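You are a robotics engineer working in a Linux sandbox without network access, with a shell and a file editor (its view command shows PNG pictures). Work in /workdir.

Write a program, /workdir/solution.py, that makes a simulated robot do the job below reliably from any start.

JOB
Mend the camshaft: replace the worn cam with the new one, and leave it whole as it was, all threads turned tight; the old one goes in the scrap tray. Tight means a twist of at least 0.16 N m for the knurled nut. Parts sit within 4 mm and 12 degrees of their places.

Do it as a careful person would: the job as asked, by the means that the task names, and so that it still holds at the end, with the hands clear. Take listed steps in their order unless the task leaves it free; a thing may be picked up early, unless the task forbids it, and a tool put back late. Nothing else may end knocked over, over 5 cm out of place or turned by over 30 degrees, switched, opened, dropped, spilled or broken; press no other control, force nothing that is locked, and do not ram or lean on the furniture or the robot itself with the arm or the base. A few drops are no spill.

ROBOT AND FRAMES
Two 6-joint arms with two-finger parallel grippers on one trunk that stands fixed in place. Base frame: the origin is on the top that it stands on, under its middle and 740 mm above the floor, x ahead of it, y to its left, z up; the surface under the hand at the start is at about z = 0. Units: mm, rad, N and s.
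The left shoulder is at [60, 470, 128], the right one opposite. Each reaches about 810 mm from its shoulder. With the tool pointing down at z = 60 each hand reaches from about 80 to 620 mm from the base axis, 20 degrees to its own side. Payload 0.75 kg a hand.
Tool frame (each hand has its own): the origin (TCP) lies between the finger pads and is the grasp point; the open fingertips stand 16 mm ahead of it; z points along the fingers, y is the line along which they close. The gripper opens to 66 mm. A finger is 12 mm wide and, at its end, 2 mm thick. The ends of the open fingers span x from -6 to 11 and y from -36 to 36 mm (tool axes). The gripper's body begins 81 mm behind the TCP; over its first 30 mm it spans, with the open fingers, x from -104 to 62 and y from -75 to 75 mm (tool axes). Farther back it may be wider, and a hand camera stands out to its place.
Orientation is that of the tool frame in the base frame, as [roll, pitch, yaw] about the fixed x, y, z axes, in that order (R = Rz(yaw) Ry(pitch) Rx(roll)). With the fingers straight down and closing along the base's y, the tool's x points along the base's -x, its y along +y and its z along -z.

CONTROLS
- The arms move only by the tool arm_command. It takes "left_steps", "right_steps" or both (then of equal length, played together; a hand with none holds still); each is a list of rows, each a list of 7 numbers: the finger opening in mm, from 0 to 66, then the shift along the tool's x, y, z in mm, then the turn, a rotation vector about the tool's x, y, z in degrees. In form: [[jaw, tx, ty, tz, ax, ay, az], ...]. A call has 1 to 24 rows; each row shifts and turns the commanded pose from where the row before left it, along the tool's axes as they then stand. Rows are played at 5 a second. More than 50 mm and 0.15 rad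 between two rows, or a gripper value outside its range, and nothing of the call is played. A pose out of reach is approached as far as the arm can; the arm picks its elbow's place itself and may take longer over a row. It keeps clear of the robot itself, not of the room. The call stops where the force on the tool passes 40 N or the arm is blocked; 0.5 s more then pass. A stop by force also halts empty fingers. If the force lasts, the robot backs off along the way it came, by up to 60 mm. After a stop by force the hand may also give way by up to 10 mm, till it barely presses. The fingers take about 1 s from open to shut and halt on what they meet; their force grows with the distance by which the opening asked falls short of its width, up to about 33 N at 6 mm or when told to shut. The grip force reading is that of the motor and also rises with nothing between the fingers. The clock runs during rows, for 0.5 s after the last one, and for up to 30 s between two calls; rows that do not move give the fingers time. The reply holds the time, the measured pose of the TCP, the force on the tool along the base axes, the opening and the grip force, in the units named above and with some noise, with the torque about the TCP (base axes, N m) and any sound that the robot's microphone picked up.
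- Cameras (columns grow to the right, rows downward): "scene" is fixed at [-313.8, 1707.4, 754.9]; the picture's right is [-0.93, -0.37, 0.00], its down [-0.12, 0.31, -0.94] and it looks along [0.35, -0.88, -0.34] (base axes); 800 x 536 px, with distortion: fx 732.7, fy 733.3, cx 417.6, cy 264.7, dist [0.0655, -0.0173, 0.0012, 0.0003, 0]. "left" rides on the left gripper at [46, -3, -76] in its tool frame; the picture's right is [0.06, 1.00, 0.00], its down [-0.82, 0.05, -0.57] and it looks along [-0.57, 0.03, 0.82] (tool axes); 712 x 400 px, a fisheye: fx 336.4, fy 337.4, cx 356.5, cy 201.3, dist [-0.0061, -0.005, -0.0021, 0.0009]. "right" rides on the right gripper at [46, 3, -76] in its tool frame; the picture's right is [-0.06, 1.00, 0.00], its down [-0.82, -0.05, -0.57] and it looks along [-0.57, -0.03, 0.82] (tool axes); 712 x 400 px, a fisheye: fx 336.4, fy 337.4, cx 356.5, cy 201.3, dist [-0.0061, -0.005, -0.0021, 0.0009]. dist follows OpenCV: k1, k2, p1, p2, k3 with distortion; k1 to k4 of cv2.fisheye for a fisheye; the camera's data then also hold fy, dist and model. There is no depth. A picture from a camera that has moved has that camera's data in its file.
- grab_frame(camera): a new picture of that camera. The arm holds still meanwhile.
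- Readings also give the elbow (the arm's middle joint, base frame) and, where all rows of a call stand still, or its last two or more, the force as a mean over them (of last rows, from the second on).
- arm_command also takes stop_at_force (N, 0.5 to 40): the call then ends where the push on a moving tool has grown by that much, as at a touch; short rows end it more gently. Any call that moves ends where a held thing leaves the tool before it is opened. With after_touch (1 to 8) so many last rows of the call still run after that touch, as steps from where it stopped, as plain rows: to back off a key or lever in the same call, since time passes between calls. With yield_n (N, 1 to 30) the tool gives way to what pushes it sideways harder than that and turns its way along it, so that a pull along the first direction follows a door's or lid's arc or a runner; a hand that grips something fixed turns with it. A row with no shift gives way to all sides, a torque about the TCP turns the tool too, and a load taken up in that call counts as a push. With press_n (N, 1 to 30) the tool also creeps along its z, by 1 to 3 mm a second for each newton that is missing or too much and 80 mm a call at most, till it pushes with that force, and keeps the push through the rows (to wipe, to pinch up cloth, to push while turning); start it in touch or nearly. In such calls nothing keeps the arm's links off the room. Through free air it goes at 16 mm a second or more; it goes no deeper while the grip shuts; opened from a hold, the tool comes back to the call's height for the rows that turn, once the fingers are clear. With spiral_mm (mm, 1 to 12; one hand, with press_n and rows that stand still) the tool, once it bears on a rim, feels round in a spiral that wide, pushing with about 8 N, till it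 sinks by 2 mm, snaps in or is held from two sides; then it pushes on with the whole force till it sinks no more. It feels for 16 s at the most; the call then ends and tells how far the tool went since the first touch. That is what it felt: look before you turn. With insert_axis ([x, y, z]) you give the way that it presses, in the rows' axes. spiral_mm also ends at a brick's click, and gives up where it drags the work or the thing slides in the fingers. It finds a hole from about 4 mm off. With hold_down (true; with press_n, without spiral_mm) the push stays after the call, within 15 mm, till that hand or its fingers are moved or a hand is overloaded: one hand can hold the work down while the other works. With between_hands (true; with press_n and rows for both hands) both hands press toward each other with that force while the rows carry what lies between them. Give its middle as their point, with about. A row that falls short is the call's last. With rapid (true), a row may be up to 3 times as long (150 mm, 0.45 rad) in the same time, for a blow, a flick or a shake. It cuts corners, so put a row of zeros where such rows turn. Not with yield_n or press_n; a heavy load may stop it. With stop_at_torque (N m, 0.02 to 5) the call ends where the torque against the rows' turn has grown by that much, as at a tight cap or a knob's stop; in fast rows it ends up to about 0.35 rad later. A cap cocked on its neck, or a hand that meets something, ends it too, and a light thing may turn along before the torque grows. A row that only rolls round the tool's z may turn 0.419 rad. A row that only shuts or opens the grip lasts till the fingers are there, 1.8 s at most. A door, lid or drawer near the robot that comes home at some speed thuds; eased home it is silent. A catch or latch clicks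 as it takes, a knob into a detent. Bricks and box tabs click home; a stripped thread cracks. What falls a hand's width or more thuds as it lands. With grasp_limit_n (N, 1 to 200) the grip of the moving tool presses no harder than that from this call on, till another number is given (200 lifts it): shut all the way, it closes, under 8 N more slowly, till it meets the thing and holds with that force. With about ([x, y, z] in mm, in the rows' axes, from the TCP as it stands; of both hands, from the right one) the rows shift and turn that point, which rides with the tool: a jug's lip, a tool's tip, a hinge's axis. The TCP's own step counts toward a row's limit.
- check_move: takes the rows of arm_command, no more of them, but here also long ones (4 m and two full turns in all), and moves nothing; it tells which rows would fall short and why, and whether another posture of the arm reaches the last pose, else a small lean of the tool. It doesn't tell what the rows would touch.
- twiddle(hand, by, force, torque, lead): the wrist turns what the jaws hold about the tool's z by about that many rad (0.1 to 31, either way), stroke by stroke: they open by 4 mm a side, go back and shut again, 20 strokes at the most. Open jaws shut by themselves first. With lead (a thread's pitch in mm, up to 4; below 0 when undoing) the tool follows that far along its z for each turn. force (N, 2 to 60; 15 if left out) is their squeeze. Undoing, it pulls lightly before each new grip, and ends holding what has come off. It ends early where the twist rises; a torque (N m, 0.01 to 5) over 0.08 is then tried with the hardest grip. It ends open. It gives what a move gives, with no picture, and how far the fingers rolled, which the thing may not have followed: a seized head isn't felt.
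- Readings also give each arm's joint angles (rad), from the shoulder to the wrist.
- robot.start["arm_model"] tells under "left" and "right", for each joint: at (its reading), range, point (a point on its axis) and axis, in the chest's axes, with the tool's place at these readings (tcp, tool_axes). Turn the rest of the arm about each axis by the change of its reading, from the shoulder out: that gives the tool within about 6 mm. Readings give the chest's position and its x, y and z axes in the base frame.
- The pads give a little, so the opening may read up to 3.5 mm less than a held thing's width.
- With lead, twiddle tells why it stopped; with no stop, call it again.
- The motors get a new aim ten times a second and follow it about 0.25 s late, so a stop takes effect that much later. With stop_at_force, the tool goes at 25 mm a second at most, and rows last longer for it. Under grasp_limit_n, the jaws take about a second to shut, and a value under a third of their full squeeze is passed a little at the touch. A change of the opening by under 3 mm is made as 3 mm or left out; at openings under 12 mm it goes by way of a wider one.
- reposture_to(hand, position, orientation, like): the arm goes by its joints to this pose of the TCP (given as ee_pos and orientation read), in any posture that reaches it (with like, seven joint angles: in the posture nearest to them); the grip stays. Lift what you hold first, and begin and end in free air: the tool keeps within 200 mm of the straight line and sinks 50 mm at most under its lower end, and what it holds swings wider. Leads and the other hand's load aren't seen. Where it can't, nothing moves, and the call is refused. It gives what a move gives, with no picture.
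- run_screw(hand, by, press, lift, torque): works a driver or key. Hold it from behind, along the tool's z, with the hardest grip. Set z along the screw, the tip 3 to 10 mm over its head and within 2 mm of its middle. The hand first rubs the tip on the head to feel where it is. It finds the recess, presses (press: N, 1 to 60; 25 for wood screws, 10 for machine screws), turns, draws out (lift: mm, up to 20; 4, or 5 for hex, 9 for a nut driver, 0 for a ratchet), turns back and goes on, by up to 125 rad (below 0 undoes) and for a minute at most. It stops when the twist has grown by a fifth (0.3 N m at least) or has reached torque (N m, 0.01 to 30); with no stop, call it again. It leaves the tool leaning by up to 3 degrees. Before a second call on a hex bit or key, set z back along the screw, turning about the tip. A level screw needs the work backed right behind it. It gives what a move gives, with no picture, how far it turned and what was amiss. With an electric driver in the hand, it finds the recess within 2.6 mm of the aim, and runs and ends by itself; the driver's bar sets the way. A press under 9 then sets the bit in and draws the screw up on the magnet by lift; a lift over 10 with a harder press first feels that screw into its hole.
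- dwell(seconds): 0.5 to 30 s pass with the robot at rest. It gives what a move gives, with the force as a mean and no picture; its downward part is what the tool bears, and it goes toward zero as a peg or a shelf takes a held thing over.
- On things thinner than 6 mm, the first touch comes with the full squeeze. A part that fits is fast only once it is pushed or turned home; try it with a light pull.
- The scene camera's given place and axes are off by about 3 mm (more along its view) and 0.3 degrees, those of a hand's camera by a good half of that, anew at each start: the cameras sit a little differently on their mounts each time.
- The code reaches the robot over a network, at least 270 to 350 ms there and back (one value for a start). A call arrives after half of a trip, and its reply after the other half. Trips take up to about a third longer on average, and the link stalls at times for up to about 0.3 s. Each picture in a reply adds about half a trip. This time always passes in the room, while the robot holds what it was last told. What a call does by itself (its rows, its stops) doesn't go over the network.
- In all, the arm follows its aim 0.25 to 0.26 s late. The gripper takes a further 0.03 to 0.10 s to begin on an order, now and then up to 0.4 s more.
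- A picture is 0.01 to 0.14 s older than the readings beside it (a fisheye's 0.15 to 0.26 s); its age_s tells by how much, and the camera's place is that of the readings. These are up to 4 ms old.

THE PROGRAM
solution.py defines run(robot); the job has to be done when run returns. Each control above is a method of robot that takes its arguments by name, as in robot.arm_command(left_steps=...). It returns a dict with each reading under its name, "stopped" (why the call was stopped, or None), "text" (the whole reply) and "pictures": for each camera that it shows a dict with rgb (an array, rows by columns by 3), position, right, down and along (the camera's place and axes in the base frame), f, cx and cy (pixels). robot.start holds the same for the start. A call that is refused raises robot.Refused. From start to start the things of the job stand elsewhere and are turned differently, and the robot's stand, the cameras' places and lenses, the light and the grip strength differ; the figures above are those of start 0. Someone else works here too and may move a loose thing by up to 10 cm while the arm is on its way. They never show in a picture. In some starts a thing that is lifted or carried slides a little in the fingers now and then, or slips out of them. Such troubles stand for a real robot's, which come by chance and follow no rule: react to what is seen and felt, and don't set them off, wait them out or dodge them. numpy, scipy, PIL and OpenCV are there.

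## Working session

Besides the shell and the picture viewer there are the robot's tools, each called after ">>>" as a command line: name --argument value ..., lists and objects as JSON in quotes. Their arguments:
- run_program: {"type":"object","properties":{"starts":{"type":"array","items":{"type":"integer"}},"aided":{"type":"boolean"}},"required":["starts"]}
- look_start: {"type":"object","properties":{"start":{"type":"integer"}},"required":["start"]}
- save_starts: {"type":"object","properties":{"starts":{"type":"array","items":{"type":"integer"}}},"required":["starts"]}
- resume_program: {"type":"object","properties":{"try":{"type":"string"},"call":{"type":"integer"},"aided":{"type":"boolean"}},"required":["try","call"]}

Start 0 reads:
time: 0.0
left_ee_pos: [306.2, 177.0, 324.4]
left_orientation: [3.129, -0.009, 3.138]
left_contact_force: [1.0, 0.3, 0.0]
left_torque: [0.0, 0.0, 0.04]
left_width: 66.0
left_finger_force: 0.0
left_joint angles: [0.873, 0.159, 0.0, 1.038, 0.0, 1.96, 0.867]
left_elbow: [128.0, 389.0, 415.1]
right_ee_pos: [300.7, -469.9, 325.2]
right_orientation: [3.14, -0.012, 3.138]
right_contact_force: [0.3, -0.3, -0.5]
right_torque: [0.0, 0.01, -0.02]
right_width: 66.0
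right_finger_force: 0.1
right_joint angles: [-0.002, -0.333, 0.0, 1.585, 0.002, 1.902, 0.002]
right_elbow: [18.0, -470.1, 431.0]
chest position: [-0.1, 0.2, 127.9]
chest axes: [[1.0, 0.0, 0.0], [0.0, 1.0, 0.0], [0.0, 0.0, 1.0]]
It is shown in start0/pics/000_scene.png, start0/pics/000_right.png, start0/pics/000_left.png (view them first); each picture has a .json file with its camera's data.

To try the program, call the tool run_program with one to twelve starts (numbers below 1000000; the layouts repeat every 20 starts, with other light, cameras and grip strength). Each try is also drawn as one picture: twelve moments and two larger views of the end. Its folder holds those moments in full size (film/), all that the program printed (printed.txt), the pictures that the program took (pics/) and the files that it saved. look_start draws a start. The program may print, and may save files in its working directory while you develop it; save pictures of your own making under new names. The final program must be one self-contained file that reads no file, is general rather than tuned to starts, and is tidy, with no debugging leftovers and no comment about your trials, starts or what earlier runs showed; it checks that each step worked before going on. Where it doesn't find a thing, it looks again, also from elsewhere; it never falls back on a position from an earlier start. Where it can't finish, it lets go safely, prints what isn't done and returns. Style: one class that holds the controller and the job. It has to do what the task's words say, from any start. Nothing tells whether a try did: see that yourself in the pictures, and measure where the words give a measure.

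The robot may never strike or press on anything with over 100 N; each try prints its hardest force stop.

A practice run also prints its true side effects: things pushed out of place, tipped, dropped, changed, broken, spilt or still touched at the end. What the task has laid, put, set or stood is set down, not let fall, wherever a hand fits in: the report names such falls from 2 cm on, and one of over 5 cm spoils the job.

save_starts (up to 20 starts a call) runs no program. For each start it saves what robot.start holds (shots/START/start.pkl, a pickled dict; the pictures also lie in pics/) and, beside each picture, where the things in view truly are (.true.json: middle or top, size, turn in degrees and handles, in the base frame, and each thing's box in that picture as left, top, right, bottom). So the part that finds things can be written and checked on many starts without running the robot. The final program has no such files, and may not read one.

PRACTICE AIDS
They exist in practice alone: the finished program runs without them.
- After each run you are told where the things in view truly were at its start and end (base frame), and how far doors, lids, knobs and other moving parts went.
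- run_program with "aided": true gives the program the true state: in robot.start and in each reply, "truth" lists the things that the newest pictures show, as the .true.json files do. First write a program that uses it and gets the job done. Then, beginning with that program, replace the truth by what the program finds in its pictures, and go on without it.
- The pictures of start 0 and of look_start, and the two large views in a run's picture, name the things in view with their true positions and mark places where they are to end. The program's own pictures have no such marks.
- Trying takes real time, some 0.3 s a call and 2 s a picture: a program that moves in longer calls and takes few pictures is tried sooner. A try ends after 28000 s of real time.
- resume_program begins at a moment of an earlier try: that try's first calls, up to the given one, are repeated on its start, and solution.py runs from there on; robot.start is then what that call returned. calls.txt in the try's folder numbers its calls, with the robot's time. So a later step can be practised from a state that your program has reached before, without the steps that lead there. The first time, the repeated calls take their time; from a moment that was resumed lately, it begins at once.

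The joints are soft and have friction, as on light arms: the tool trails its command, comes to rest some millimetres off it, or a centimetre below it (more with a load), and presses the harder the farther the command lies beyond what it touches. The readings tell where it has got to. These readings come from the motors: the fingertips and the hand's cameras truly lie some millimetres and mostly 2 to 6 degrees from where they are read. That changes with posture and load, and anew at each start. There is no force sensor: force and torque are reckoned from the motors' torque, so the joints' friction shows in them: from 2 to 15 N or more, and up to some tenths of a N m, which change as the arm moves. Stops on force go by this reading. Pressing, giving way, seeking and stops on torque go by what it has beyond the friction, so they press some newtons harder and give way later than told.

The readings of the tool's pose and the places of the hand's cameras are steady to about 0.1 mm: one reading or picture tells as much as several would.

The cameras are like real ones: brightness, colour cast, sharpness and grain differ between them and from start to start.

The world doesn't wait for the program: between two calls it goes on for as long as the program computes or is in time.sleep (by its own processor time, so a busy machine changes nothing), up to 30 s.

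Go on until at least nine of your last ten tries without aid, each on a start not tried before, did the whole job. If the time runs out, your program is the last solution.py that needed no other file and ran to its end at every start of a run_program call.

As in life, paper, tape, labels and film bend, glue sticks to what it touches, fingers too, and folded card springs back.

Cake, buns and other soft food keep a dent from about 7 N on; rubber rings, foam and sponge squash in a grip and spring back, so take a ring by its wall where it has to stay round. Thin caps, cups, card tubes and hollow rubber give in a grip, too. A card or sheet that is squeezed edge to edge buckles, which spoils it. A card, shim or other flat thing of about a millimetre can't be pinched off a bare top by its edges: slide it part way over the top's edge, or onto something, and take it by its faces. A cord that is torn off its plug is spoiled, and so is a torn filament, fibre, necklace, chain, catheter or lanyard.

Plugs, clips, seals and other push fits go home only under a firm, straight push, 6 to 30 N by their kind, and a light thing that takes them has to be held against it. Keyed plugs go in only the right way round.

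```bash
cd /workdir; ls -laR . | head -50; cat start0/pics/*.json; nproc; free -g; python3 -V
```

```text
.:
total 16
drwxr-xr-x  4 agent agent 4096 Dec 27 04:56 .
drwxr-xr-x 22 root  root  4096 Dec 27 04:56 ..
drwxr-xr-x  2 agent agent 4096 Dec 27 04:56 pics
drwxr-xr-x  3 agent agent 4096 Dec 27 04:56 start0

./pics:
total 8
drwxr-xr-x 2 agent agent 4096 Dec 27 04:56 .
drwxr-xr-x 4 agent agent 4096 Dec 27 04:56 ..

./start0:
total 12
drwxr-xr-x 3 agent agent 4096 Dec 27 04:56 .
drwxr-xr-x 4 agent agent 4096 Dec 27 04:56 ..
drwxr-xr-x 2 agent agent 4096 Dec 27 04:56 pics

./start0/pics:
total 1320
drwxr-xr-x 2 agent agent   4096 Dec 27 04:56 .
drwxr-xr-x 3 agent agent   4096 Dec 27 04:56 ..
-rw-r--r-- 1 agent agent    271 Jan  1  1970 000_left.json
-rw-r--r-- 1 agent agent 380387 Jan  1  1970 000_left.png
-rw-r--r-- 1 agent agent    271 Jan  1  1970 000_right.json
-rw-r--r-- 1 agent agent 373102 Jan  1  1970 000_right.png
-rw-r--r-- 1 agent agent    276 Jan  1  1970 000_scene.json
-rw-r--r-- 1 agent agent 570884 Jan  1  1970 000_scene.png
{"position": [260.0, 173.7, 402.0], "right": [-0.0563, 0.9983, 0.012], "down": [0.8227, 0.0397, 0.5671], "along": [0.5656, 0.0418, -0.8235], "f": 336.4, "cx": 356.5, "cy": 201.3, "fy": 337.4, "dist": [-0.0061, -0.005, -0.0021, 0.0009], "model": "fisheye", "age_s": 0.223}{"position": [256.2, -467.0, 402.1], "right": [0.0635, 0.998, 0.0009], "down": [0.8242, -0.053, 0.5638], "along": [0.5627, -0.0351, -0.8259], "f": 336.4, "cx": 356.5, "cy": 201.3, "fy": 337.4, "dist": [-0.0061, -0.005, -0.0021, 0.0009], "model": "fisheye", "age_s": 0.22}{"position": [-313.8, 1707.4, 754.9], "right": [-0.9302, -0.3671, 0.0], "down": [-0.1236, 0.3132, -0.9416], "along": [0.3457, -0.8759, -0.3367], "f": 732.7, "cx": 417.6, "cy": 264.7, "fy": 733.3, "dist":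 [0.0655, -0.0173, 0.0012, 0.0003, 0], "model": "radial", "age_s": 0.113}2
               total        used        free      shared  buff/cache   available
Mem:               3           0           3           0           0           3
Swap:              0           0           0
Python 3.13.15
```

View /workdir/start0/pics/000_scene.png

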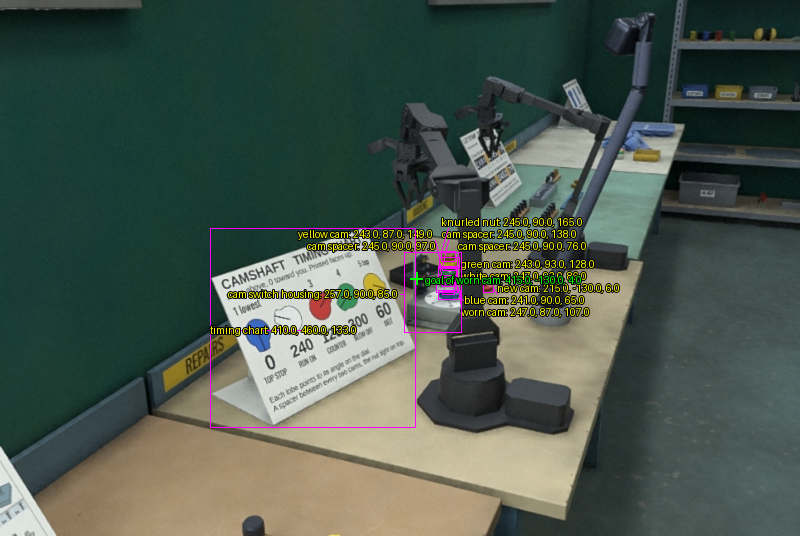

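View /workdir/start0/pics/000_left.png

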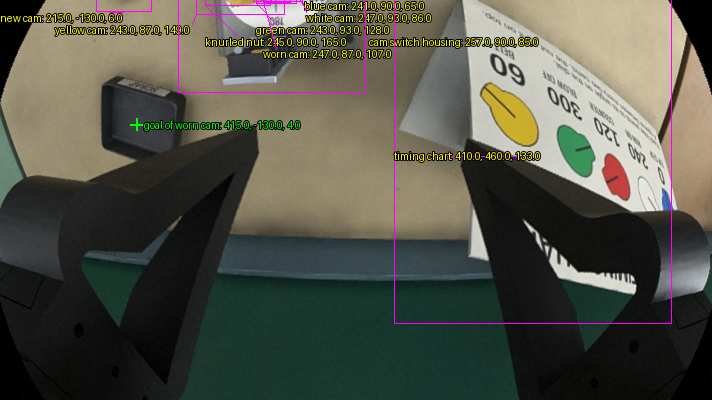

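View /workdir/start0/pics/000_right.png

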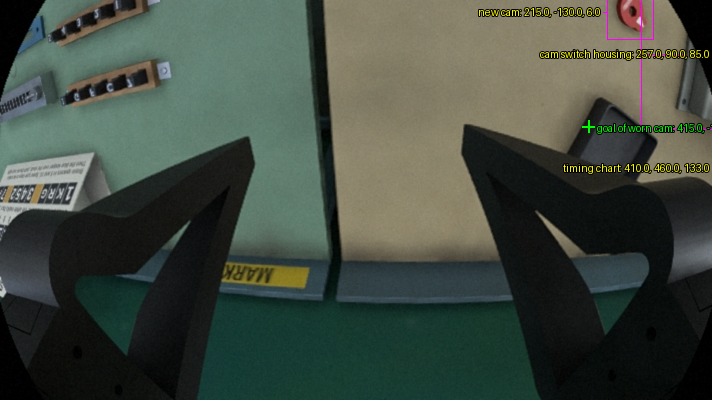

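>>> save_starts --starts '[0,1,2,3,4,5,6,7,8,9,10,11,12,13,14,15,16,17,18,19]'

```text
shots/0: start.pkl, pics/000_scene.true.json, pics/000_right.true.json, pics/000_left.true.json
shots/1: start.pkl, pics/000_scene.true.json, pics/000_right.true.json, pics/000_left.true.json
shots/2: start.pkl, pics/000_scene.true.json, pics/000_right.true.json, pics/000_left.true.json
shots/3: start.pkl, pics/000_scene.true.json, pics/000_right.true.json, pics/000_left.true.json
shots/4: start.pkl, pics/000_scene.true.json, pics/000_right.true.json, pics/000_left.true.json
shots/5: start.pkl, pics/000_scene.true.json, pics/000_right.true.json, pics/000_left.true.json
shots/6: start.pkl, pics/000_scene.true.json, pics/000_right.true.json, pics/000_left.true.json
shots/7: start.pkl, pics/000_scene.true.json, pics/000_right.true.json, pics/000_left.true.json
shots/8: start.pkl, pics/000_scene.true.json, pics/000_right.true.json, pics/000_left.true.json
shots/9: start.pkl, pics/000_scene.true.json, pics/000_right.true.json, pics/000_left.true.json
shots/10: start.pkl, pics/000_scene.true.json, pics/000_right.true.json, pics/000_left.true.json
shots/11: start.pkl, pics/000_scene.true.json, pics/000_right.true.json, pics/000_left.true.json
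shots/12: start.pkl, pics/000_scene.true.json, pics/000_right.true.json, pics/000_left.true.json
shots/13: start.pkl, pics/000_scene.true.json, pics/000_right.true.json, pics/000_left.true.json
shots/14: start.pkl, pics/000_scene.true.json, pics/000_right.true.json, pics/000_left.true.json
shots/15: start.pkl, pics/000_scene.true.json, pics/000_right.true.json, pics/000_left.true.json
shots/16: start.pkl, pics/000_scene.true.json, pics/000_right.true.json, pics/000_left.true.json
shots/17: start.pkl, pics/000_scene.true.json, pics/000_right.true.json, pics/000_left.true.json
shots/18: start.pkl, pics/000_scene.true.json, pics/000_right.true.json, pics/000_left.true.json
shots/19: start.pkl, pics/000_scene.true.json, pics/000_right.true.json, pics/000_left.true.json
```

```bash
cd /workdir; ls -R shots/0; cat shots/0/pics/000_scene.true.json; python3 -c "
import pickle
d=pickle.load(open('shots/0/start.pkl','rb'))
for k,v in d.items():
    if k=='pictures':
        for c,p in v.items(): print(c,{a:(b if a!='rgb' else b.shape) for a,b in p.items()})
    else: print(k,repr(v))
"; pip list 2>/dev/null
```

```text
shots/0:
pics
start.pkl

shots/0/pics:
000_left.json
000_left.png
000_left.true.json
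000_right.json
000_right.png
000_right.true.json
000_scene.json
000_scene.png
000_scene.true.json
{"time_s": 0.0, "things": [{"name": "blue cam", "centre": [241.0, 90.0, 65.0], "size": [46.0, 54.0, 11.0], "yaw": -90.0, "tilt": 0, "foot_top_z": [60.0, 71.0], "box": [438, 290, 460, 299]}, {"name": "cam spacer", "centre": [245.0, 90.0, 76.0], "size": [32.0, 32.0, 10.0], "yaw": -90.0, "tilt": 0, "foot_top_z": [71.0, 81.0], "box": [442, 291, 454, 294]}, {"name": "white cam", "centre": [247.0, 93.0, 86.0], "size": [46.0, 54.0, 11.0], "yaw": 150.0, "tilt": 0, "foot_top_z": [81.0, 92.0], "box": [436, 282, 457, 292]}, {"name": "cam spacer", "centre": [245.0, 90.0, 97.0], "size": [32.0, 32.0, 10.0], "yaw": -90.0, "tilt": 0, "foot_top_z": [92.0, 102.0], "box": [442, 283, 454, 286]}, {"name": "new cam", "centre": [215.0, -130.0, 6.0], "size": [46.0, 54.0, 11.0], "yaw": 144.0, "tilt": 0, "foot_top_z": [0.0, 11.0], "box": [483, 283, 493, 292]}, {"name": "green cam", "centre": [243.0, 93.0, 128.0], "size": [46.0, 54.0, 11.0], "yaw": -150.0, "tilt": 0, "foot_top_z": [122.0, 133.0], "box": [438, 266, 457, 277]}, {"name": "cam spacer", "centre": [245.0, 90.0, 138.0], "size": [32.0, 32.0, 10.0], "yaw": -90.0, "tilt": 0, "foot_top_z": [133.0, 143.0], "box": [442, 267, 455, 270]}, {"name": "yellow cam", "centre": [243.0, 87.0, 149.0], "size": [46.0, 54.0, 11.0], "yaw": -30.0, "tilt": 0, "foot_top_z": [143.0, 154.0], "box": [439, 257, 459, 268]}, {"name": "knurled nut", "centre": [245.0, 90.0, 165.0], "size": [34.0, 34.0, 17.0], "yaw": -90.0, "tilt": 0, "foot_top_z": [156.0, 173.0], "box": [441, 251, 455, 261]}, {"name": "worn cam", "centre": [247.0, 87.0, 107.0], "size": [46.0, 54.0, 11.0], "yaw": 30.0, "tilt": 0, "foot_top_z": [101.0, 112.0], "box": [438, 275, 457, 284]}, {"name": "scrap tray",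 "top": [415.0, -130.0, 4.0], "size": [118.0, 98.0], "yaw": -110.0}, {"name": "cam switch housing", "centre": [257.0, 90.0, 85.0], "size": [170.0, 160.0, 171.0], "yaw": -90.0, "tilt": 0, "foot_top_z": [0.0, 171.0], "box": [404, 252, 461, 332]}, {"name": "timing chart", "centre": [410.0, 460.0, 133.0], "size": [420.0, 193.0, 265.0], "yaw": -108.0, "tilt": 0, "foot_top_z": [0.0, 265.0], "box": [210, 228, 415, 427]}]}stopped None
text 'time: 0.0\nleft_ee_pos: [306.2, 177.0, 324.4]\nleft_orientation: [3.129, -0.009, 3.138]\nleft_contact_force: [1.0, 0.3, 0.0]\nleft_torque: [0.0, 0.0, 0.04]\nleft_width: 66.0\nleft_finger_force: 0.0\nleft_joint angles: [0.873, 0.159, 0.0, 1.038, 0.0, 1.96, 0.867]\nleft_elbow: [128.0, 389.0, 415.1]\nright_ee_pos: [300.7, -469.9, 325.2]\nright_orientation: [3.14, -0.012, 3.138]\nright_contact_force: [0.3, -0.3, -0.5]\nright_torque: [0.0, 0.01, -0.02]\nright_width: 66.0\nright_finger_force: 0.1\nright_joint angles: [-0.002, -0.333, 0.0, 1.585, 0.002, 1.902, 0.002]\nright_elbow: [18.0, -470.1, 431.0]\nchest position: [-0.1, 0.2, 127.9]\nchest axes: [[1.0, 0.0, 0.0], [0.0, 1.0, 0.0], [0.0, 0.0, 1.0]]'
time 0.0
left_ee_pos [306.2, 177.0, 324.4]
left_orientation [3.129, -0.009, 3.138]
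left_contact_force [1.0, 0.3, 0.0]
left_torque [0.0, 0.0, 0.04]
left_width 66.0
left_finger_force 0.0
left_joint angles [0.873, 0.159, 0.0, 1.038, 0.0, 1.96, 0.867]
left_elbow [128.0, 389.0, 415.1]
right_ee_pos [300.7, -469.9, 325.2]
right_orientation [3.14, -0.012, 3.138]
right_contact_force [0.3, -0.3, -0.5]
right_torque [0.0, 0.01, -0.02]
right_width 66.0
right_finger_force 0.1
right_joint angles [-0.002, -0.333, 0.0, 1.585, 0.002, 1.902, 0.002]
right_elbow [18.0, -470.1, 431.0]
chest position [-0.1, 0.2, 127.9]
chest axes [[1.0, 0.0, 0.0], [0.0, 1.0, 0.0], [0.0, 0.0, 1.0]]
scene {'position': array([-313.8, 1707.4,  754.9]), 'right': array([-0.9302, -0.3671,  0.    ]), 'down': array([-0.1236,  0.3132, -0.9416]), 'along': array([ 0.3457, -0.8759, -0.3367]), 'f': 732.7, 'cx': 417.6, 'cy': 264.7, 'fy': 733.3, 'dist': array([ 0.0655, -0.0173,  0.0012,  0.0003,  0.    ]), 'model': 'radial', 'age_s': 0.113, 'rgb': (536, 800, 3)}
right {'position': array([ 256.2, -467. ,  402.1]), 'right': array([6.35e-02, 9.98e-01, 9.00e-04]), 'down': array([ 0.8242, -0.053 ,  0.5638]), 'along': array([ 0.5627, -0.0351, -0.8259]), 'f': 336.4, 'cx': 356.5, 'cy': 201.3, 'fy': 337.4, 'dist': array([-0.0061, -0.005 , -0.0021,  0.0009]), 'model': 'fisheye', 'age_s': 0.22, 'rgb': (400, 712, 3)}
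left {'position': array([260. , 173.7, 402. ]), 'right': array([-0.0563,  0.9983,  0.012 ]), 'down': array([0.8227, 0.0397, 0.5671]), 'along': array([ 0.5656,  0.0418, -0.8235]), 'f': 336.4, 'cx': 356.5, 'cy': 201.3, 'fy': 337.4, 'dist': array([-0.0061, -0.005 , -0.0021,  0.0009]), 'model': 'fisheye', 'age_s': 0.223, 'rgb': (400, 712, 3)}
arm_model {'left': {'at': [0.87232, 0.15917, 0.0, 1.0376, -0.00035, 1.96018, 0.86795], 'range': [[-3.05433, 3.05433], [-1.81514, 1.22173], [0.0, 0.0], [0.03491, 3.10669], [-3.05433, 3.05433], [-1.8326, 2.19911], [-3.05433, 3.05433]], 'point': [[60.0, 470.0, -48.0], [60.0, 470.0, 0.0], [60.0, 470.0, 0.0], [128.4, 388.5, 286.8], [248.1, 246.0, 359.8], [308.0, 174.7, 396.4], [307.0, 175.9, 291.6]], 'axis': [[0.0, 0.0, -1.0], [0.7658, 0.6431, 0.0], [0.0, 0.0, 0.0], [0.7658, 0.6431, 0.0], [-0.5986, 0.7129, -0.3652], [0.7657, 0.6431, 0.0003], [0.0097, -0.012, 0.9999]], 'slides': [False, False, False, False, False, False, False], 'tcp': [306.1, 177.1, 196.6], 'tool_axes': [[-1.0, 0.0034, 0.009], [0.0035, 0.9999, 0.012], [-0.0089, 0.012, -0.9999]]}, 'right': {'at': [-0.0014, -0.33283, 0.0, 1.58546, 0.00227, 1.90206, 0.00227], 'range': [[-3.05433, 3.05433], [-1.81514, 1.22173], [0.0, 0.0], [0.03491, 3.10669], [-3.05433, 3.05433], [-1.8326, 2.19911], [-3.05433, 3.05433]], 'point': [[60.0, -470.0, -48.0], [60.0, -470.0, 0.0], [60.0, -470.0, 0.0], [18.2, -469.9, 303.0], [208.2, -470.2, 365.6], [303.2, -470.3, 396.9], [301.8, -470.1, 292.2]], 'axis': [[0.0, 0.0, 1.0], [0.0014, 1.0, 0.0], [0.0, 0.0, 0.0], [0.0014, 1.0, 0.0], [0.9498, -0.0013, 0.3129], [0.0007, 1.0, 0.0021], [-0.0131, 0.0021, -0.9999]], 'slides': [False, False, False, False, False, False, False], 'tcp': [300.6, -469.9, 197.2], 'tool_axes': [[-0.9999, 0.0037, 0.0123], [0.0037, 1.0, 0.0021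], [-0.0123, 0.0021, -0.9999]]}}
```

```bash
cd /workdir; python3 -c "
import json,pickle
for s in range(20):
    d=pickle.load(open(f'shots/{s}/start.pkl','rb'))
    print('==',s,d['left_ee_pos'],d['right_ee_pos'],d['pictures']['scene']['position'], d['arm_model']['left']['point'][1],d['chest position'])
    seen={}
    for c in ['scene','left','right']:
        for t in json.load(open(f'shots/{s}/pics/000_{c}.true.json'))['things']:
            seen[(t['name'],tuple(t.get('centre',t.get('top'))))]=t
    for k,t in sorted(seen.items(),key=lambda x:x[0][1][2]):
        if 'spacer' in k[0] : continue
        print('   ',k,t['size'],t['yaw'],t.get('foot_top_z'))
"; python3 -c "
import cv2,scipy,numpy,PIL;print(cv2.__version__,scipy.__version__,numpy.__version__)
import matplotlib"
```

```text
== 0 [306.2, 177.0, 324.4] [300.7, -469.9, 325.2] [-313.8 1707.4  754.9] [60.0, 470.0, 0.0] [-0.1, 0.2, 127.9]
    ('scrap tray', (415.0, -130.0, 4.0)) [118.0, 98.0] -110.0 None
    ('new cam', (215.0, -130.0, 6.0)) [46.0, 54.0, 11.0] 144.0 [0.0, 11.0]
    ('blue cam', (241.0, 90.0, 65.0)) [46.0, 54.0, 11.0] -90.0 [60.0, 71.0]
    ('cam switch housing', (257.0, 90.0, 85.0)) [170.0, 160.0, 171.0] -90.0 [0.0, 171.0]
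    ('white cam', (247.0, 93.0, 86.0)) [46.0, 54.0, 11.0] 150.0 [81.0, 92.0]
    ('worn cam', (247.0, 87.0, 107.0)) [46.0, 54.0, 11.0] 30.0 [101.0, 112.0]
    ('green cam', (243.0, 93.0, 128.0)) [46.0, 54.0, 11.0] -150.0 [122.0, 133.0]
    ('timing chart', (410.0, 460.0, 133.0)) [420.0, 193.0, 265.0] -108.0 [0.0, 265.0]
    ('yellow cam', (243.0, 87.0, 149.0)) [46.0, 54.0, 11.0] -30.0 [143.0, 154.0]
    ('knurled nut', (245.0, 90.0, 165.0)) [34.0, 34.0, 17.0] -90.0 [156.0, 173.0]
== 1 [300.4, 470.6, 325.6] [296.6, -191.9, 325.2] [-837.2 1097.7 1243.2] [60.0, 470.0, 0.0] [0.2, -0.1, 128.0]
    ('scrap tray', (199.0, -305.0, 4.0)) [118.0, 98.0] -102.0 None
    ('new cam', (182.0, -137.0, 6.0)) [46.0, 54.0, 11.0] -77.0 [0.0, 11.0]
    ('scrap tray', (199.0, -305.0, 18.0)) [130.0, 110.0, 35.0] -102.0 [0.0, 35.0]
    ('blue cam', (141.0, 40.0, 65.0)) [46.0, 54.0, 11.0] -90.0 [60.0, 71.0]
    ('cam switch housing', (157.0, 40.0, 85.0)) [170.0, 160.0, 171.0] -90.0 [0.0, 171.0]
    ('white cam', (147.0, 43.0, 86.0)) [46.0, 54.0, 11.0] 150.0 [81.0, 92.0]
    ('worn cam', (147.0, 37.0, 107.0)) [46.0, 54.0, 11.0] 30.0 [101.0, 112.0]
    ('green cam', (143.0, 43.0, 128.0)) [46.0, 54.0, 11.0] -150.0 [122.0, 133.0]
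    ('timing chart', (407.0, 348.0, 133.0)) [420.0, 193.0, 265.0] -92.0 [0.0, 265.0]
    ('yellow cam', (143.0, 37.0, 149.0)) [46.0, 54.0, 11.0] -30.0 [143.0, 154.0]
    ('knurled nut', (145.0, 40.0, 165.0)) [34.0, 34.0, 17.0] -90.0 [156.0, 173.0]
== 2 [307.2, 174.9, 324.7] [274.3, -91.4, 324.3] [ -581.2 -1226.5   648.6] [60.0, 470.0, 0.0] [-0.1, -0.0, 127.9]
    ('scrap tray', (347.0, -124.0, 4.0)) [118.0, 98.0] -108.0 None
    ('new cam', (116.0, -59.0, 6.0)) [46.0, 54.0, 11.0] 70.0 [0.0, 11.0]
    ('scrap tray', (347.0, -124.0, 18.0)) [130.0, 110.0, 35.0] -108.0 [0.0, 35.0]
    ('blue cam', (291.0, 90.0, 65.0)) [46.0, 54.0, 11.0] -90.0 [60.0, 71.0]
    ('cam switch housing', (307.0, 90.0, 85.0)) [170.0, 160.0, 171.0] -90.0 [0.0, 171.0]
    ('white cam', (297.0, 94.0, 86.0)) [46.0, 54.0, 11.0] 150.0 [81.0, 92.0]
    ('worn cam', (297.0, 87.0, 107.0)) [46.0, 54.0, 11.0] 30.0 [101.0, 112.0]
    ('green cam', (293.0, 94.0, 128.0)) [46.0, 54.0, 11.0] -150.0 [122.0, 133.0]
    ('timing chart', (499.0, 444.0, 133.0)) [420.0, 193.0, 265.0] -83.0 [0.0, 265.0]
    ('yellow cam', (293.0, 87.0, 149.0)) [46.0, 54.0, 11.0] -30.0 [143.0, 154.0]
    ('knurled nut', (295.0, 90.0, 165.0)) [34.0, 34.0, 17.0] -90.0 [156.0, 173.0]
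== 3 [286.5, 207.0, 348.4] [300.7, -469.6, 325.2] [-653.2 1235.7  469.6] [60.0, 470.0, 0.0] [-0.2, 0.2, 128.2]
    ('scrap tray', (155.0, -231.0, 4.0)) [118.0, 98.0] -22.0 None
    ('new cam', (208.0, -44.0, 6.0)) [46.0, 54.0, 11.0] -105.0 [0.0, 11.0]
    ('scrap tray', (155.0, -231.0, 18.0)) [130.0, 110.0, 35.0] -22.0 [0.0, 35.0]
    ('blue cam', (141.0, 90.0, 65.0)) [46.0, 54.0, 11.0] -90.0 [60.0, 71.0]
    ('cam switch housing', (157.0, 90.0, 85.0)) [170.0, 160.0, 171.0] -90.0 [0.0, 171.0]
    ('white cam', (147.0, 93.0, 86.0)) [46.0, 54.0, 11.0] 150.0 [81.0, 92.0]
    ('worn cam', (147.0, 87.0, 107.0)) [46.0, 54.0, 11.0] 30.0 [101.0, 112.0]
    ('green cam', (143.0, 93.0, 128.0)) [46.0, 54.0, 11.0] -150.0 [122.0, 133.0]
    ('timing chart', (365.0, 450.0, 133.0)) [420.0, 193.0, 265.0] -99.0 [0.0, 265.0]
    ('yellow cam', (143.0, 87.0, 149.0)) [46.0, 54.0, 11.0] -30.0 [143.0, 154.0]
    ('knurled nut', (145.0, 90.0, 165.0)) [34.0, 34.0, 17.0] -90.0 [156.0, 173.0]
== 4 [292.2, 199.4, 325.4] [276.9, -82.5, 324.2] [ -519.9 -1003.4   431.4] [60.0, 470.0, 0.0] [0.1, 0.0, 128.0]
    ('scrap tray', (370.0, -232.0, 4.0)) [118.0, 98.0] -75.0 None
    ('new cam', (40.0, -146.0, 6.0)) [46.0, 54.0, 11.0] -8.0 [0.0, 11.0]
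    ('scrap tray', (370.0, -232.0, 18.0)) [130.0, 110.0, 35.0] -75.0 [0.0, 35.0]
    ('blue cam', (191.0, 90.0, 65.0)) [46.0, 54.0, 11.0] -90.0 [60.0, 71.0]
    ('cam switch housing', (207.0, 90.0, 85.0)) [170.0, 160.0, 171.0] -90.0 [0.0, 171.0]
    ('white cam', (197.0, 93.0, 86.0)) [46.0, 54.0, 11.0] 150.0 [81.0, 92.0]
    ('worn cam', (197.0, 87.0, 107.0)) [46.0, 54.0, 11.0] 30.0 [101.0, 112.0]
    ('green cam', (193.0, 93.0, 128.0)) [46.0, 54.0, 11.0] -150.0 [122.0, 133.0]
    ('timing chart', (437.0, 343.0, 133.0)) [420.0, 193.0, 265.0] -92.0 [0.0, 265.0]
    ('yellow cam', (193.0, 87.0, 149.0)) [46.0, 54.0, 11.0] -30.0 [143.0, 154.0]
    ('knurled nut', (195.0, 90.0, 165.0)) [34.0, 34.0, 17.0] -90.0 [156.0, 173.0]
== 5 [300.0, 470.5, 325.0] [291.1, -200.5, 350.9] [-272.  -339.7  929.9] [60.0, 470.0, 0.0] [0.1, 0.0, 127.9]
    ('scrap tray', (366.0, -218.0, 4.0)) [118.0, 98.0] -122.0 None
    ('new cam', (190.0, -198.0, 6.0)) [46.0, 54.0, 11.0] -7.0 [0.0, 11.0]
    ('scrap tray', (366.0, -218.0, 18.0)) [130.0, 110.0, 35.0] -122.0 [0.0, 35.0]
    ('blue cam', (241.0, -10.0, 65.0)) [46.0, 54.0, 11.0] -90.0 [60.0, 71.0]
    ('cam switch housing', (257.0, -10.0, 85.0)) [170.0, 160.0, 171.0] -90.0 [0.0, 171.0]
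    ('white cam', (247.0, -6.0, 86.0)) [46.0, 54.0, 11.0] 150.0 [81.0, 92.0]
    ('worn cam', (247.0, -13.0, 107.0)) [46.0, 54.0, 11.0] 30.0 [101.0, 112.0]
    ('green cam', (243.0, -6.0, 128.0)) [46.0, 54.0, 11.0] -150.0 [122.0, 133.0]
    ('timing chart', (494.0, 265.0, 133.0)) [420.0, 193.0, 265.0] -93.0 [0.0, 265.0]
    ('yellow cam', (243.0, -13.0, 149.0)) [46.0, 54.0, 11.0] -30.0 [143.0, 154.0]
    ('knurled nut', (245.0, -10.0, 165.0)) [34.0, 34.0, 17.0] -90.0 [156.0, 173.0]
== 6 [298.6, 190.4, 324.5] [300.6, -470.2, 325.2] [-612.1 1015.4  475.3] [60.0, 470.0, 0.0] [0.0, -0.0, 127.8]
    ('scrap tray', (456.0, -100.0, 4.0)) [118.0, 98.0] -77.0 None
    ('new cam', (156.0, -110.0, 6.0)) [46.0, 54.0, 11.0] -67.0 [0.0, 11.0]
    ('blue cam', (291.0, 90.0, 65.0)) [46.0, 54.0, 11.0] -90.0 [60.0, 71.0]
    ('cam switch housing', (307.0, 90.0, 85.0)) [170.0, 160.0, 171.0] -90.0 [0.0, 171.0]
    ('white cam', (297.0, 93.0, 86.0)) [46.0, 54.0, 11.0] 150.0 [81.0, 92.0]
    ('worn cam', (297.0, 87.0, 107.0)) [46.0, 54.0, 11.0] 30.0 [101.0, 112.0]
    ('green cam', (293.0, 93.0, 128.0)) [46.0, 54.0, 11.0] -150.0 [122.0, 133.0]
    ('timing chart', (457.0, 429.0, 133.0)) [420.0, 193.0, 265.0] -76.0 [0.0, 265.0]
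    ('yellow cam', (293.0, 87.0, 149.0)) [46.0, 54.0, 11.0] -30.0 [143.0, 154.0]
    ('knurled nut', (295.0, 90.0, 165.0)) [34.0, 34.0, 17.0] -90.0 [156.0, 173.0]
== 7 [303.7, 182.1, 324.8] [278.4, -77.6, 324.1] [-478.5 -485.3  373.8] [60.0, 470.0, 0.0] [0.1, -0.1, 127.9]
    ('scrap tray', (351.0, -221.0, 4.0)) [118.0, 98.0] -106.0 None
    ('new cam', (391.0, -35.0, 6.0)) [46.0, 54.0, 11.0] -90.0 [0.0, 11.0]
    ('scrap tray', (351.0, -221.0, 18.0)) [130.0, 110.0, 35.0] -106.0 [0.0, 35.0]
    ('blue cam', (291.0, 90.0, 65.0)) [46.0, 54.0, 11.0] -90.0 [60.0, 71.0]
    ('cam switch housing', (307.0, 90.0, 85.0)) [170.0, 160.0, 171.0] -90.0 [0.0, 171.0]
    ('white cam', (297.0, 93.0, 86.0)) [46.0, 54.0, 11.0] 150.0 [81.0, 92.0]
    ('worn cam', (297.0, 87.0, 107.0)) [46.0, 54.0, 11.0] 30.0 [101.0, 112.0]
    ('green cam', (293.0, 93.0, 128.0)) [46.0, 54.0, 11.0] -150.0 [122.0, 133.0]
    ('timing chart', (540.0, 404.0, 133.0)) [420.0, 193.0, 265.0] -94.0 [0.0, 265.0]
    ('yellow cam', (293.0, 87.0, 149.0)) [46.0, 54.0, 11.0] -30.0 [143.0, 154.0]
    ('knurled nut', (295.0, 90.0, 165.0)) [34.0, 34.0, 17.0] -90.0 [156.0, 173.0]
== 8 [275.3, 87.3, 324.4] [302.6, -182.7, 325.0] [-661.3 1200.6 1365.8] [60.0, 470.0, 0.0] [-0.0, -0.1, 128.0]
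    ('scrap tray', (312.0, -246.0, 4.0)) [118.0, 98.0] -88.0 None
    ('new cam', (142.0, -124.0, 6.0)) [46.0, 54.0, 11.0] 80.0 [0.0, 11.0]
    ('scrap tray', (312.0, -246.0, 18.0)) [130.0, 110.0, 35.0] -88.0 [0.0, 35.0]
    ('blue cam', (141.0, 40.0, 65.0)) [46.0, 54.0, 11.0] -90.0 [60.0, 71.0]
    ('cam switch housing', (157.0, 40.0, 85.0)) [170.0, 160.0, 171.0] -90.0 [0.0, 171.0]
    ('white cam', (147.0, 43.0, 86.0)) [46.0, 54.0, 11.0] 150.0 [81.0, 92.0]
    ('worn cam', (147.0, 37.0, 107.0)) [46.0, 54.0, 11.0] 30.0 [101.0, 112.0]
    ('green cam', (143.0, 43.0, 128.0)) [46.0, 54.0, 11.0] -150.0 [122.0, 133.0]
    ('timing chart', (293.0, 411.0, 133.0)) [420.0, 193.0, 265.0] -93.0 [0.0, 265.0]
    ('yellow cam', (143.0, 37.0, 149.0)) [46.0, 54.0, 11.0] -30.0 [143.0, 154.0]
    ('knurled nut', (145.0, 40.0, 165.0)) [34.0, 34.0, 17.0] -90.0 [156.0, 173.0]
== 9 [292.8, 198.4, 325.4] [268.2, -107.3, 324.4] [-311.7 -601.7  408.6] [60.0, 470.0, 0.0] [-0.1, -0.1, 127.9]
    ('scrap tray', (349.0, -173.0, 4.0)) [118.0, 98.0] -79.0 None
    ('new cam', (95.0, -140.0, 6.0)) [46.0, 54.0, 11.0] 40.0 [0.0, 11.0]
    ('scrap tray', (349.0, -173.0, 18.0)) [130.0, 110.0, 35.0] -79.0 [0.0, 35.0]
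    ('blue cam', (291.0, 90.0, 65.0)) [46.0, 54.0, 11.0] -90.0 [60.0, 71.0]
    ('cam switch housing', (307.0, 90.0, 85.0)) [170.0, 160.0, 171.0] -90.0 [0.0, 171.0]
    ('white cam', (297.0, 94.0, 86.0)) [46.0, 54.0, 11.0] 150.0 [81.0, 92.0]
    ('worn cam', (297.0, 87.0, 107.0)) [46.0, 54.0, 11.0] 30.0 [101.0, 112.0]
    ('green cam', (293.0, 94.0, 128.0)) [46.0, 54.0, 11.0] -150.0 [122.0, 133.0]
    ('timing chart', (497.0, 413.0, 133.0)) [420.0, 193.0, 265.0] -93.0 [0.0, 265.0]
    ('yellow cam', (293.0, 87.0, 149.0)) [46.0, 54.0, 11.0] -30.0 [143.0, 154.0]
    ('knurled nut', (295.0, 90.0, 165.0)) [34.0, 34.0, 17.0] -90.0 [156.0, 173.0]
== 10 [262.0, 122.1, 324.4] [276.0, -84.2, 324.1] [-780.2 -731.7  465.5] [60.0, 470.0, 0.0] [-0.1, 0.0, 128.2]
    ('scrap tray', (417.0, -235.0, 4.0)) [118.0, 98.0] -60.0 None
    ('new cam', (386.0, -98.0, 6.0)) [46.0, 54.0, 11.0] 2.0 [0.0, 11.0]
    ('scrap tray', (417.0, -235.0, 18.0)) [130.0, 110.0, 35.0] -60.0 [0.0, 35.0]
    ('blue cam', (241.0, 90.0, 65.0)) [46.0, 54.0, 11.0] -90.0 [60.0, 71.0]
    ('cam switch housing', (257.0, 90.0, 85.0)) [170.0, 160.0, 171.0] -90.0 [0.0, 171.0]
    ('white cam', (247.0, 94.0, 86.0)) [46.0, 54.0, 11.0] 150.0 [81.0, 92.0]
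    ('worn cam', (247.0, 87.0, 107.0)) [46.0, 54.0, 11.0] 30.0 [101.0, 112.0]
    ('green cam', (243.0, 94.0, 128.0)) [46.0, 54.0, 11.0] -150.0 [122.0, 133.0]
    ('timing chart', (415.0, 418.0, 133.0)) [420.0, 193.0, 265.0] -101.0 [0.0, 265.0]
    ('yellow cam', (243.0, 87.0, 149.0)) [46.0, 54.0, 11.0] -30.0 [143.0, 154.0]
    ('knurled nut', (245.0, 90.0, 165.0)) [34.0, 34.0, 17.0] -90.0 [156.0, 173.0]
== 11 [263.0, 119.4, 325.0] [270.9, -100.4, 324.2] [-381.2 -635.6  436.2] [60.0, 470.0, 0.0] [0.0, 0.0, 128.0]
    ('scrap tray', (423.0, -234.0, 4.0)) [118.0, 98.0] -125.0 None
    ('new cam', (155.0, -82.0, 6.0)) [46.0, 54.0, 11.0] -75.0 [0.0, 11.0]
    ('scrap tray', (423.0, -234.0, 18.0)) [130.0, 110.0, 35.0] -125.0 [0.0, 35.0]
    ('blue cam', (241.0, 90.0, 65.0)) [46.0, 54.0, 11.0] -90.0 [60.0, 71.0]
    ('cam switch housing', (257.0, 90.0, 85.0)) [170.0, 160.0, 171.0] -90.0 [0.0, 171.0]
    ('white cam', (247.0, 94.0, 86.0)) [46.0, 54.0, 11.0] 150.0 [81.0, 92.0]
    ('worn cam', (247.0, 87.0, 107.0)) [46.0, 54.0, 11.0] 30.0 [101.0, 112.0]
    ('green cam', (243.0, 94.0, 128.0)) [46.0, 54.0, 11.0] -150.0 [122.0, 133.0]
    ('yellow cam', (243.0, 87.0, 149.0)) [46.0, 54.0, 11.0] -30.0 [143.0, 154.0]
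    ('knurled nut', (245.0, 90.0, 165.0)) [34.0, 34.0, 17.0] -90.0 [156.0, 173.0]
== 12 [258.9, 128.4, 324.3] [272.0, -95.8, 324.0] [-439.1 -618.9  387.3] [60.0, 470.0, 0.0] [-0.0, 0.1, 128.1]
    ('scrap tray', (211.0, -242.0, 4.0)) [118.0, 98.0] -78.0 None
    ('new cam', (149.0, -64.0, 6.0)) [46.0, 54.0, 11.0] -11.0 [0.0, 11.0]
    ('scrap tray', (211.0, -242.0, 18.0)) [130.0, 110.0, 35.0] -78.0 [0.0, 35.0]
    ('blue cam', (191.0, 90.0, 65.0)) [46.0, 54.0, 11.0] -90.0 [60.0, 71.0]
    ('cam switch housing', (207.0, 90.0, 85.0)) [170.0, 160.0, 171.0] -90.0 [0.0, 171.0]
    ('white cam', (197.0, 93.0, 86.0)) [46.0, 54.0, 11.0] 150.0 [81.0, 92.0]
    ('worn cam', (197.0, 87.0, 107.0)) [46.0, 54.0, 11.0] 30.0 [101.0, 112.0]
    ('green cam', (193.0, 93.0, 128.0)) [46.0, 54.0, 11.0] -150.0 [122.0, 133.0]
    ('timing chart', (462.0, 318.0, 133.0)) [420.0, 193.0, 265.0] -87.0 [0.0, 265.0]
    ('yellow cam', (193.0, 87.0, 149.0)) [46.0, 54.0, 11.0] -30.0 [143.0, 154.0]
    ('knurled nut', (195.0, 90.0, 165.0)) [34.0, 34.0, 17.0] -90.0 [156.0, 173.0]
== 13 [273.0, 95.3, 324.1] [263.3, -117.7, 324.7] [-336.8 -613.1  384.5] [60.0, 470.0, 0.0] [-0.0, -0.1, 127.9]
    ('scrap tray', (174.0, -131.0, 4.0)) [118.0, 98.0] -126.0 None
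    ('new cam', (369.0, -116.0, 6.0)) [46.0, 54.0, 11.0] 146.0 [0.0, 11.0]
    ('scrap tray', (174.0, -131.0, 18.0)) [130.0, 110.0, 35.0] -126.0 [0.0, 35.0]
    ('blue cam', (341.0, 40.0, 65.0)) [46.0, 54.0, 11.0] -90.0 [60.0, 71.0]
    ('cam switch housing', (357.0, 40.0, 85.0)) [170.0, 160.0, 171.0] -90.0 [0.0, 171.0]
    ('white cam', (347.0, 44.0, 86.0)) [46.0, 54.0, 11.0] 150.0 [81.0, 92.0]
    ('worn cam', (347.0, 37.0, 107.0)) [46.0, 54.0, 11.0] 30.0 [101.0, 112.0]
    ('green cam', (343.0, 44.0, 128.0)) [46.0, 54.0, 11.0] -150.0 [122.0, 133.0]
    ('yellow cam', (343.0, 37.0, 149.0)) [46.0, 54.0, 11.0] -30.0 [143.0, 154.0]
    ('knurled nut', (345.0, 40.0, 165.0)) [34.0, 34.0, 17.0] -90.0 [156.0, 173.0]
== 14 [271.0, 100.4, 324.7] [263.3, -117.5, 324.0] [-450.6  964.5 1021.2] [60.0, 470.0, 0.0] [-0.0, 0.0, 128.1]
    ('scrap tray', (257.0, -194.0, 4.0)) [118.0, 98.0] -90.0 None
    ('new cam', (4.0, -112.0, 6.0)) [46.0, 54.0, 11.0] -58.0 [0.0, 11.0]
    ('scrap tray', (257.0, -194.0, 18.0)) [130.0, 110.0, 35.0] -90.0 [0.0, 35.0]
    ('blue cam', (141.0, 40.0, 65.0)) [46.0, 54.0, 11.0] -90.0 [60.0, 71.0]
    ('cam switch housing', (157.0, 40.0, 85.0)) [170.0, 160.0, 171.0] -90.0 [0.0, 171.0]
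    ('white cam', (147.0, 44.0, 86.0)) [46.0, 54.0, 11.0] 150.0 [81.0, 92.0]
    ('worn cam', (147.0, 37.0, 107.0)) [46.0, 54.0, 11.0] 30.0 [101.0, 112.0]
    ('green cam', (143.0, 44.0, 128.0)) [46.0, 54.0, 11.0] -150.0 [122.0, 133.0]
    ('timing chart', (370.0, 328.0, 133.0)) [420.0, 193.0, 265.0] -94.0 [0.0, 265.0]
    ('yellow cam', (143.0, 37.0, 149.0)) [46.0, 54.0, 11.0] -30.0 [143.0, 154.0]
    ('knurled nut', (145.0, 40.0, 165.0)) [34.0, 34.0, 17.0] -90.0 [156.0, 173.0]
== 15 [288.5, 204.2, 325.0] [278.7, -75.9, 324.4] [-582.8 -743.4  619.5] [60.0, 470.0, 0.0] [0.1, 0.0, 128.0]
    ('scrap tray', (435.0, -153.0, 4.0)) [118.0, 98.0] -77.0 None
    ('new cam', (152.0, 2.0, 6.0)) [46.0, 54.0, 11.0] 76.0 [0.0, 11.0]
    ('scrap tray', (435.0, -153.0, 18.0)) [130.0, 110.0, 35.0] -77.0 [0.0, 35.0]
    ('blue cam', (291.0, 90.0, 65.0)) [46.0, 54.0, 11.0] -90.0 [60.0, 71.0]
    ('cam switch housing', (307.0, 90.0, 85.0)) [170.0, 160.0, 171.0] -90.0 [0.0, 171.0]
    ('white cam', (297.0, 94.0, 86.0)) [46.0, 54.0, 11.0] 150.0 [81.0, 92.0]
    ('worn cam', (297.0, 87.0, 107.0)) [46.0, 54.0, 11.0] 30.0 [101.0, 112.0]
    ('green cam', (293.0, 94.0, 128.0)) [46.0, 54.0, 11.0] -150.0 [122.0, 133.0]
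    ('timing chart', (538.0, 328.0, 133.0)) [420.0, 193.0, 265.0] -91.0 [0.0, 265.0]
    ('yellow cam', (293.0, 87.0, 149.0)) [46.0, 54.0, 11.0] -30.0 [143.0, 154.0]
    ('knurled nut', (295.0, 90.0, 165.0)) [34.0, 34.0, 17.0] -90.0 [156.0, 173.0]
== 16 [256.8, 133.0, 324.8] [274.6, -90.8, 324.1] [-558.3  661.9  414.4] [60.0, 470.0, 0.0] [-0.1, 0.1, 128.1]
    ('scrap tray', (353.0, -261.0, 4.0)) [118.0, 98.0] -123.0 None
    ('new cam', (116.0, -27.0, 6.0)) [46.0, 54.0, 11.0] -81.0 [0.0, 11.0]
    ('scrap tray', (353.0, -261.0, 18.0)) [130.0, 110.0, 35.0] -123.0 [0.0, 35.0]
    ('blue cam', (291.0, 90.0, 65.0)) [46.0, 54.0, 11.0] -90.0 [60.0, 71.0]
    ('cam switch housing', (307.0, 90.0, 85.0)) [170.0, 160.0, 171.0] -90.0 [0.0, 171.0]
    ('white cam', (297.0, 94.0, 86.0)) [46.0, 54.0, 11.0] 150.0 [81.0, 92.0]
    ('worn cam', (297.0, 87.0, 107.0)) [46.0, 54.0, 11.0] 30.0 [101.0, 112.0]
    ('green cam', (293.0, 94.0, 128.0)) [46.0, 54.0, 11.0] -150.0 [122.0, 133.0]
    ('timing chart', (478.0, 442.0, 133.0)) [420.0, 193.0, 265.0] -74.0 [0.0, 265.0]
    ('yellow cam', (293.0, 87.0, 149.0)) [46.0, 54.0, 11.0] -30.0 [143.0, 154.0]
    ('knurled nut', (295.0, 90.0, 165.0)) [34.0, 34.0, 17.0] -90.0 [156.0, 173.0]
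== 17 [262.7, 120.7, 324.5] [300.7, -470.3, 325.1] [-605.1 -987.4  514.1] [60.0, 470.0, 0.0] [-0.0, 0.1, 127.9]
    ('scrap tray', (401.0, -219.0, 4.0)) [118.0, 98.0] -70.0 None
    ('new cam', (115.0, -99.0, 6.0)) [46.0, 54.0, 11.0] 1.0 [0.0, 11.0]
    ('scrap tray', (401.0, -219.0, 18.0)) [130.0, 110.0, 35.0] -70.0 [0.0, 35.0]
    ('blue cam', (291.0, 90.0, 65.0)) [46.0, 54.0, 11.0] -90.0 [60.0, 71.0]
    ('cam switch housing', (307.0, 90.0, 85.0)) [170.0, 160.0, 171.0] -90.0 [0.0, 171.0]
    ('white cam', (297.0, 93.0, 86.0)) [46.0, 54.0, 11.0] 150.0 [81.0, 92.0]
    ('worn cam', (297.0, 87.0, 107.0)) [46.0, 54.0, 11.0] 30.0 [101.0, 112.0]
    ('green cam', (293.0, 93.0, 128.0)) [46.0, 54.0, 11.0] -150.0 [122.0, 133.0]
    ('yellow cam', (293.0, 87.0, 149.0)) [46.0, 54.0, 11.0] -30.0 [143.0, 154.0]
    ('knurled nut', (295.0, 90.0, 165.0)) [34.0, 34.0, 17.0] -90.0 [156.0, 173.0]
== 18 [285.7, 209.5, 325.3] [278.3, -77.4, 324.2] [-389.7 -567.8  378.1] [60.0, 470.0, 0.0] [0.1, -0.1, 128.1]
    ('scrap tray', (117.0, -141.0, 4.0)) [118.0, 98.0] -89.0 None
    ('new cam', (319.0, -61.0, 6.0)) [46.0, 54.0, 11.0] 25.0 [0.0, 11.0]
    ('scrap tray', (117.0, -141.0, 18.0)) [130.0, 110.0, 35.0] -89.0 [0.0, 35.0]
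    ('blue cam', (191.0, 90.0, 65.0)) [46.0, 54.0, 11.0] -90.0 [60.0, 71.0]
    ('cam switch housing', (207.0, 90.0, 85.0)) [170.0, 160.0, 171.0] -90.0 [0.0, 171.0]
    ('white cam', (197.0, 93.0, 86.0)) [46.0, 54.0, 11.0] 150.0 [81.0, 92.0]
    ('worn cam', (197.0, 87.0, 107.0)) [46.0, 54.0, 11.0] 30.0 [101.0, 112.0]
    ('green cam', (193.0, 93.0, 128.0)) [46.0, 54.0, 11.0] -150.0 [122.0, 133.0]
    ('timing chart', (403.0, 458.0, 133.0)) [420.0, 193.0, 265.0] -81.0 [0.0, 265.0]
    ('yellow cam', (193.0, 87.0, 149.0)) [46.0, 54.0, 11.0] -30.0 [143.0, 154.0]
    ('knurled nut', (195.0, 90.0, 165.0)) [34.0, 34.0, 17.0] -90.0 [156.0, 173.0]
== 19 [258.1, 130.3, 324.8] [300.8, -470.3, 325.0] [-688.1  664.1  382.6] [60.0, 470.0, 0.0] [-0.0, -0.1, 128.1]
    ('scrap tray', (145.0, -209.0, 4.0)) [118.0, 98.0] -114.0 None
    ('new cam', (237.0, -65.0, 6.0)) [46.0, 54.0, 11.0] -168.0 [0.0, 11.0]
    ('scrap tray', (145.0, -209.0, 18.0)) [130.0, 110.0, 35.0] -114.0 [0.0, 35.0]
    ('blue cam', (191.0, 90.0, 65.0)) [46.0, 54.0, 11.0] -90.0 [60.0, 71.0]
    ('cam switch housing', (207.0, 90.0, 85.0)) [170.0, 160.0, 171.0] -90.0 [0.0, 171.0]
    ('white cam', (197.0, 93.0, 86.0)) [46.0, 54.0, 11.0] 150.0 [81.0, 92.0]
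    ('worn cam', (197.0, 87.0, 107.0)) [46.0, 54.0, 11.0] 30.0 [101.0, 112.0]
    ('green cam', (193.0, 93.0, 128.0)) [46.0, 54.0, 11.0] -150.0 [122.0, 133.0]
    ('timing chart', (351.0, 431.0, 133.0)) [420.0, 193.0, 265.0] -79.0 [0.0, 265.0]
    ('yellow cam', (193.0, 87.0, 149.0)) [46.0, 54.0, 11.0] -30.0 [143.0, 154.0]
    ('knurled nut', (195.0, 90.0, 165.0)) [34.0, 34.0, 17.0] -90.0 [156.0, 173.0]
4.12.0 1.16.1 2.3.5Traceback (most recent call last):
  File "<string>", line 3, in <module>
    import matplotlib
ModuleNotFoundError: No module named 'matplotlib'
```

```bash
cd /workdir; mkdir -p v; python3 -c "
import cv2,numpy as np
for k in range(2):
  ims=[cv2.resize(cv2.imread(f'shots/{s}/pics/000_scene.png'),(640,429),interpolation=cv2.INTER_AREA) for s in range(10*k,10*k+10)]
  ims+= [ims[0]*0]*2
  cv2.imwrite(f'v/sc{k}.jpg',np.vstack([np.hstack(ims[i*3:i*3+3]) for i in range(4)]))
"
```

```text
(no output)
```

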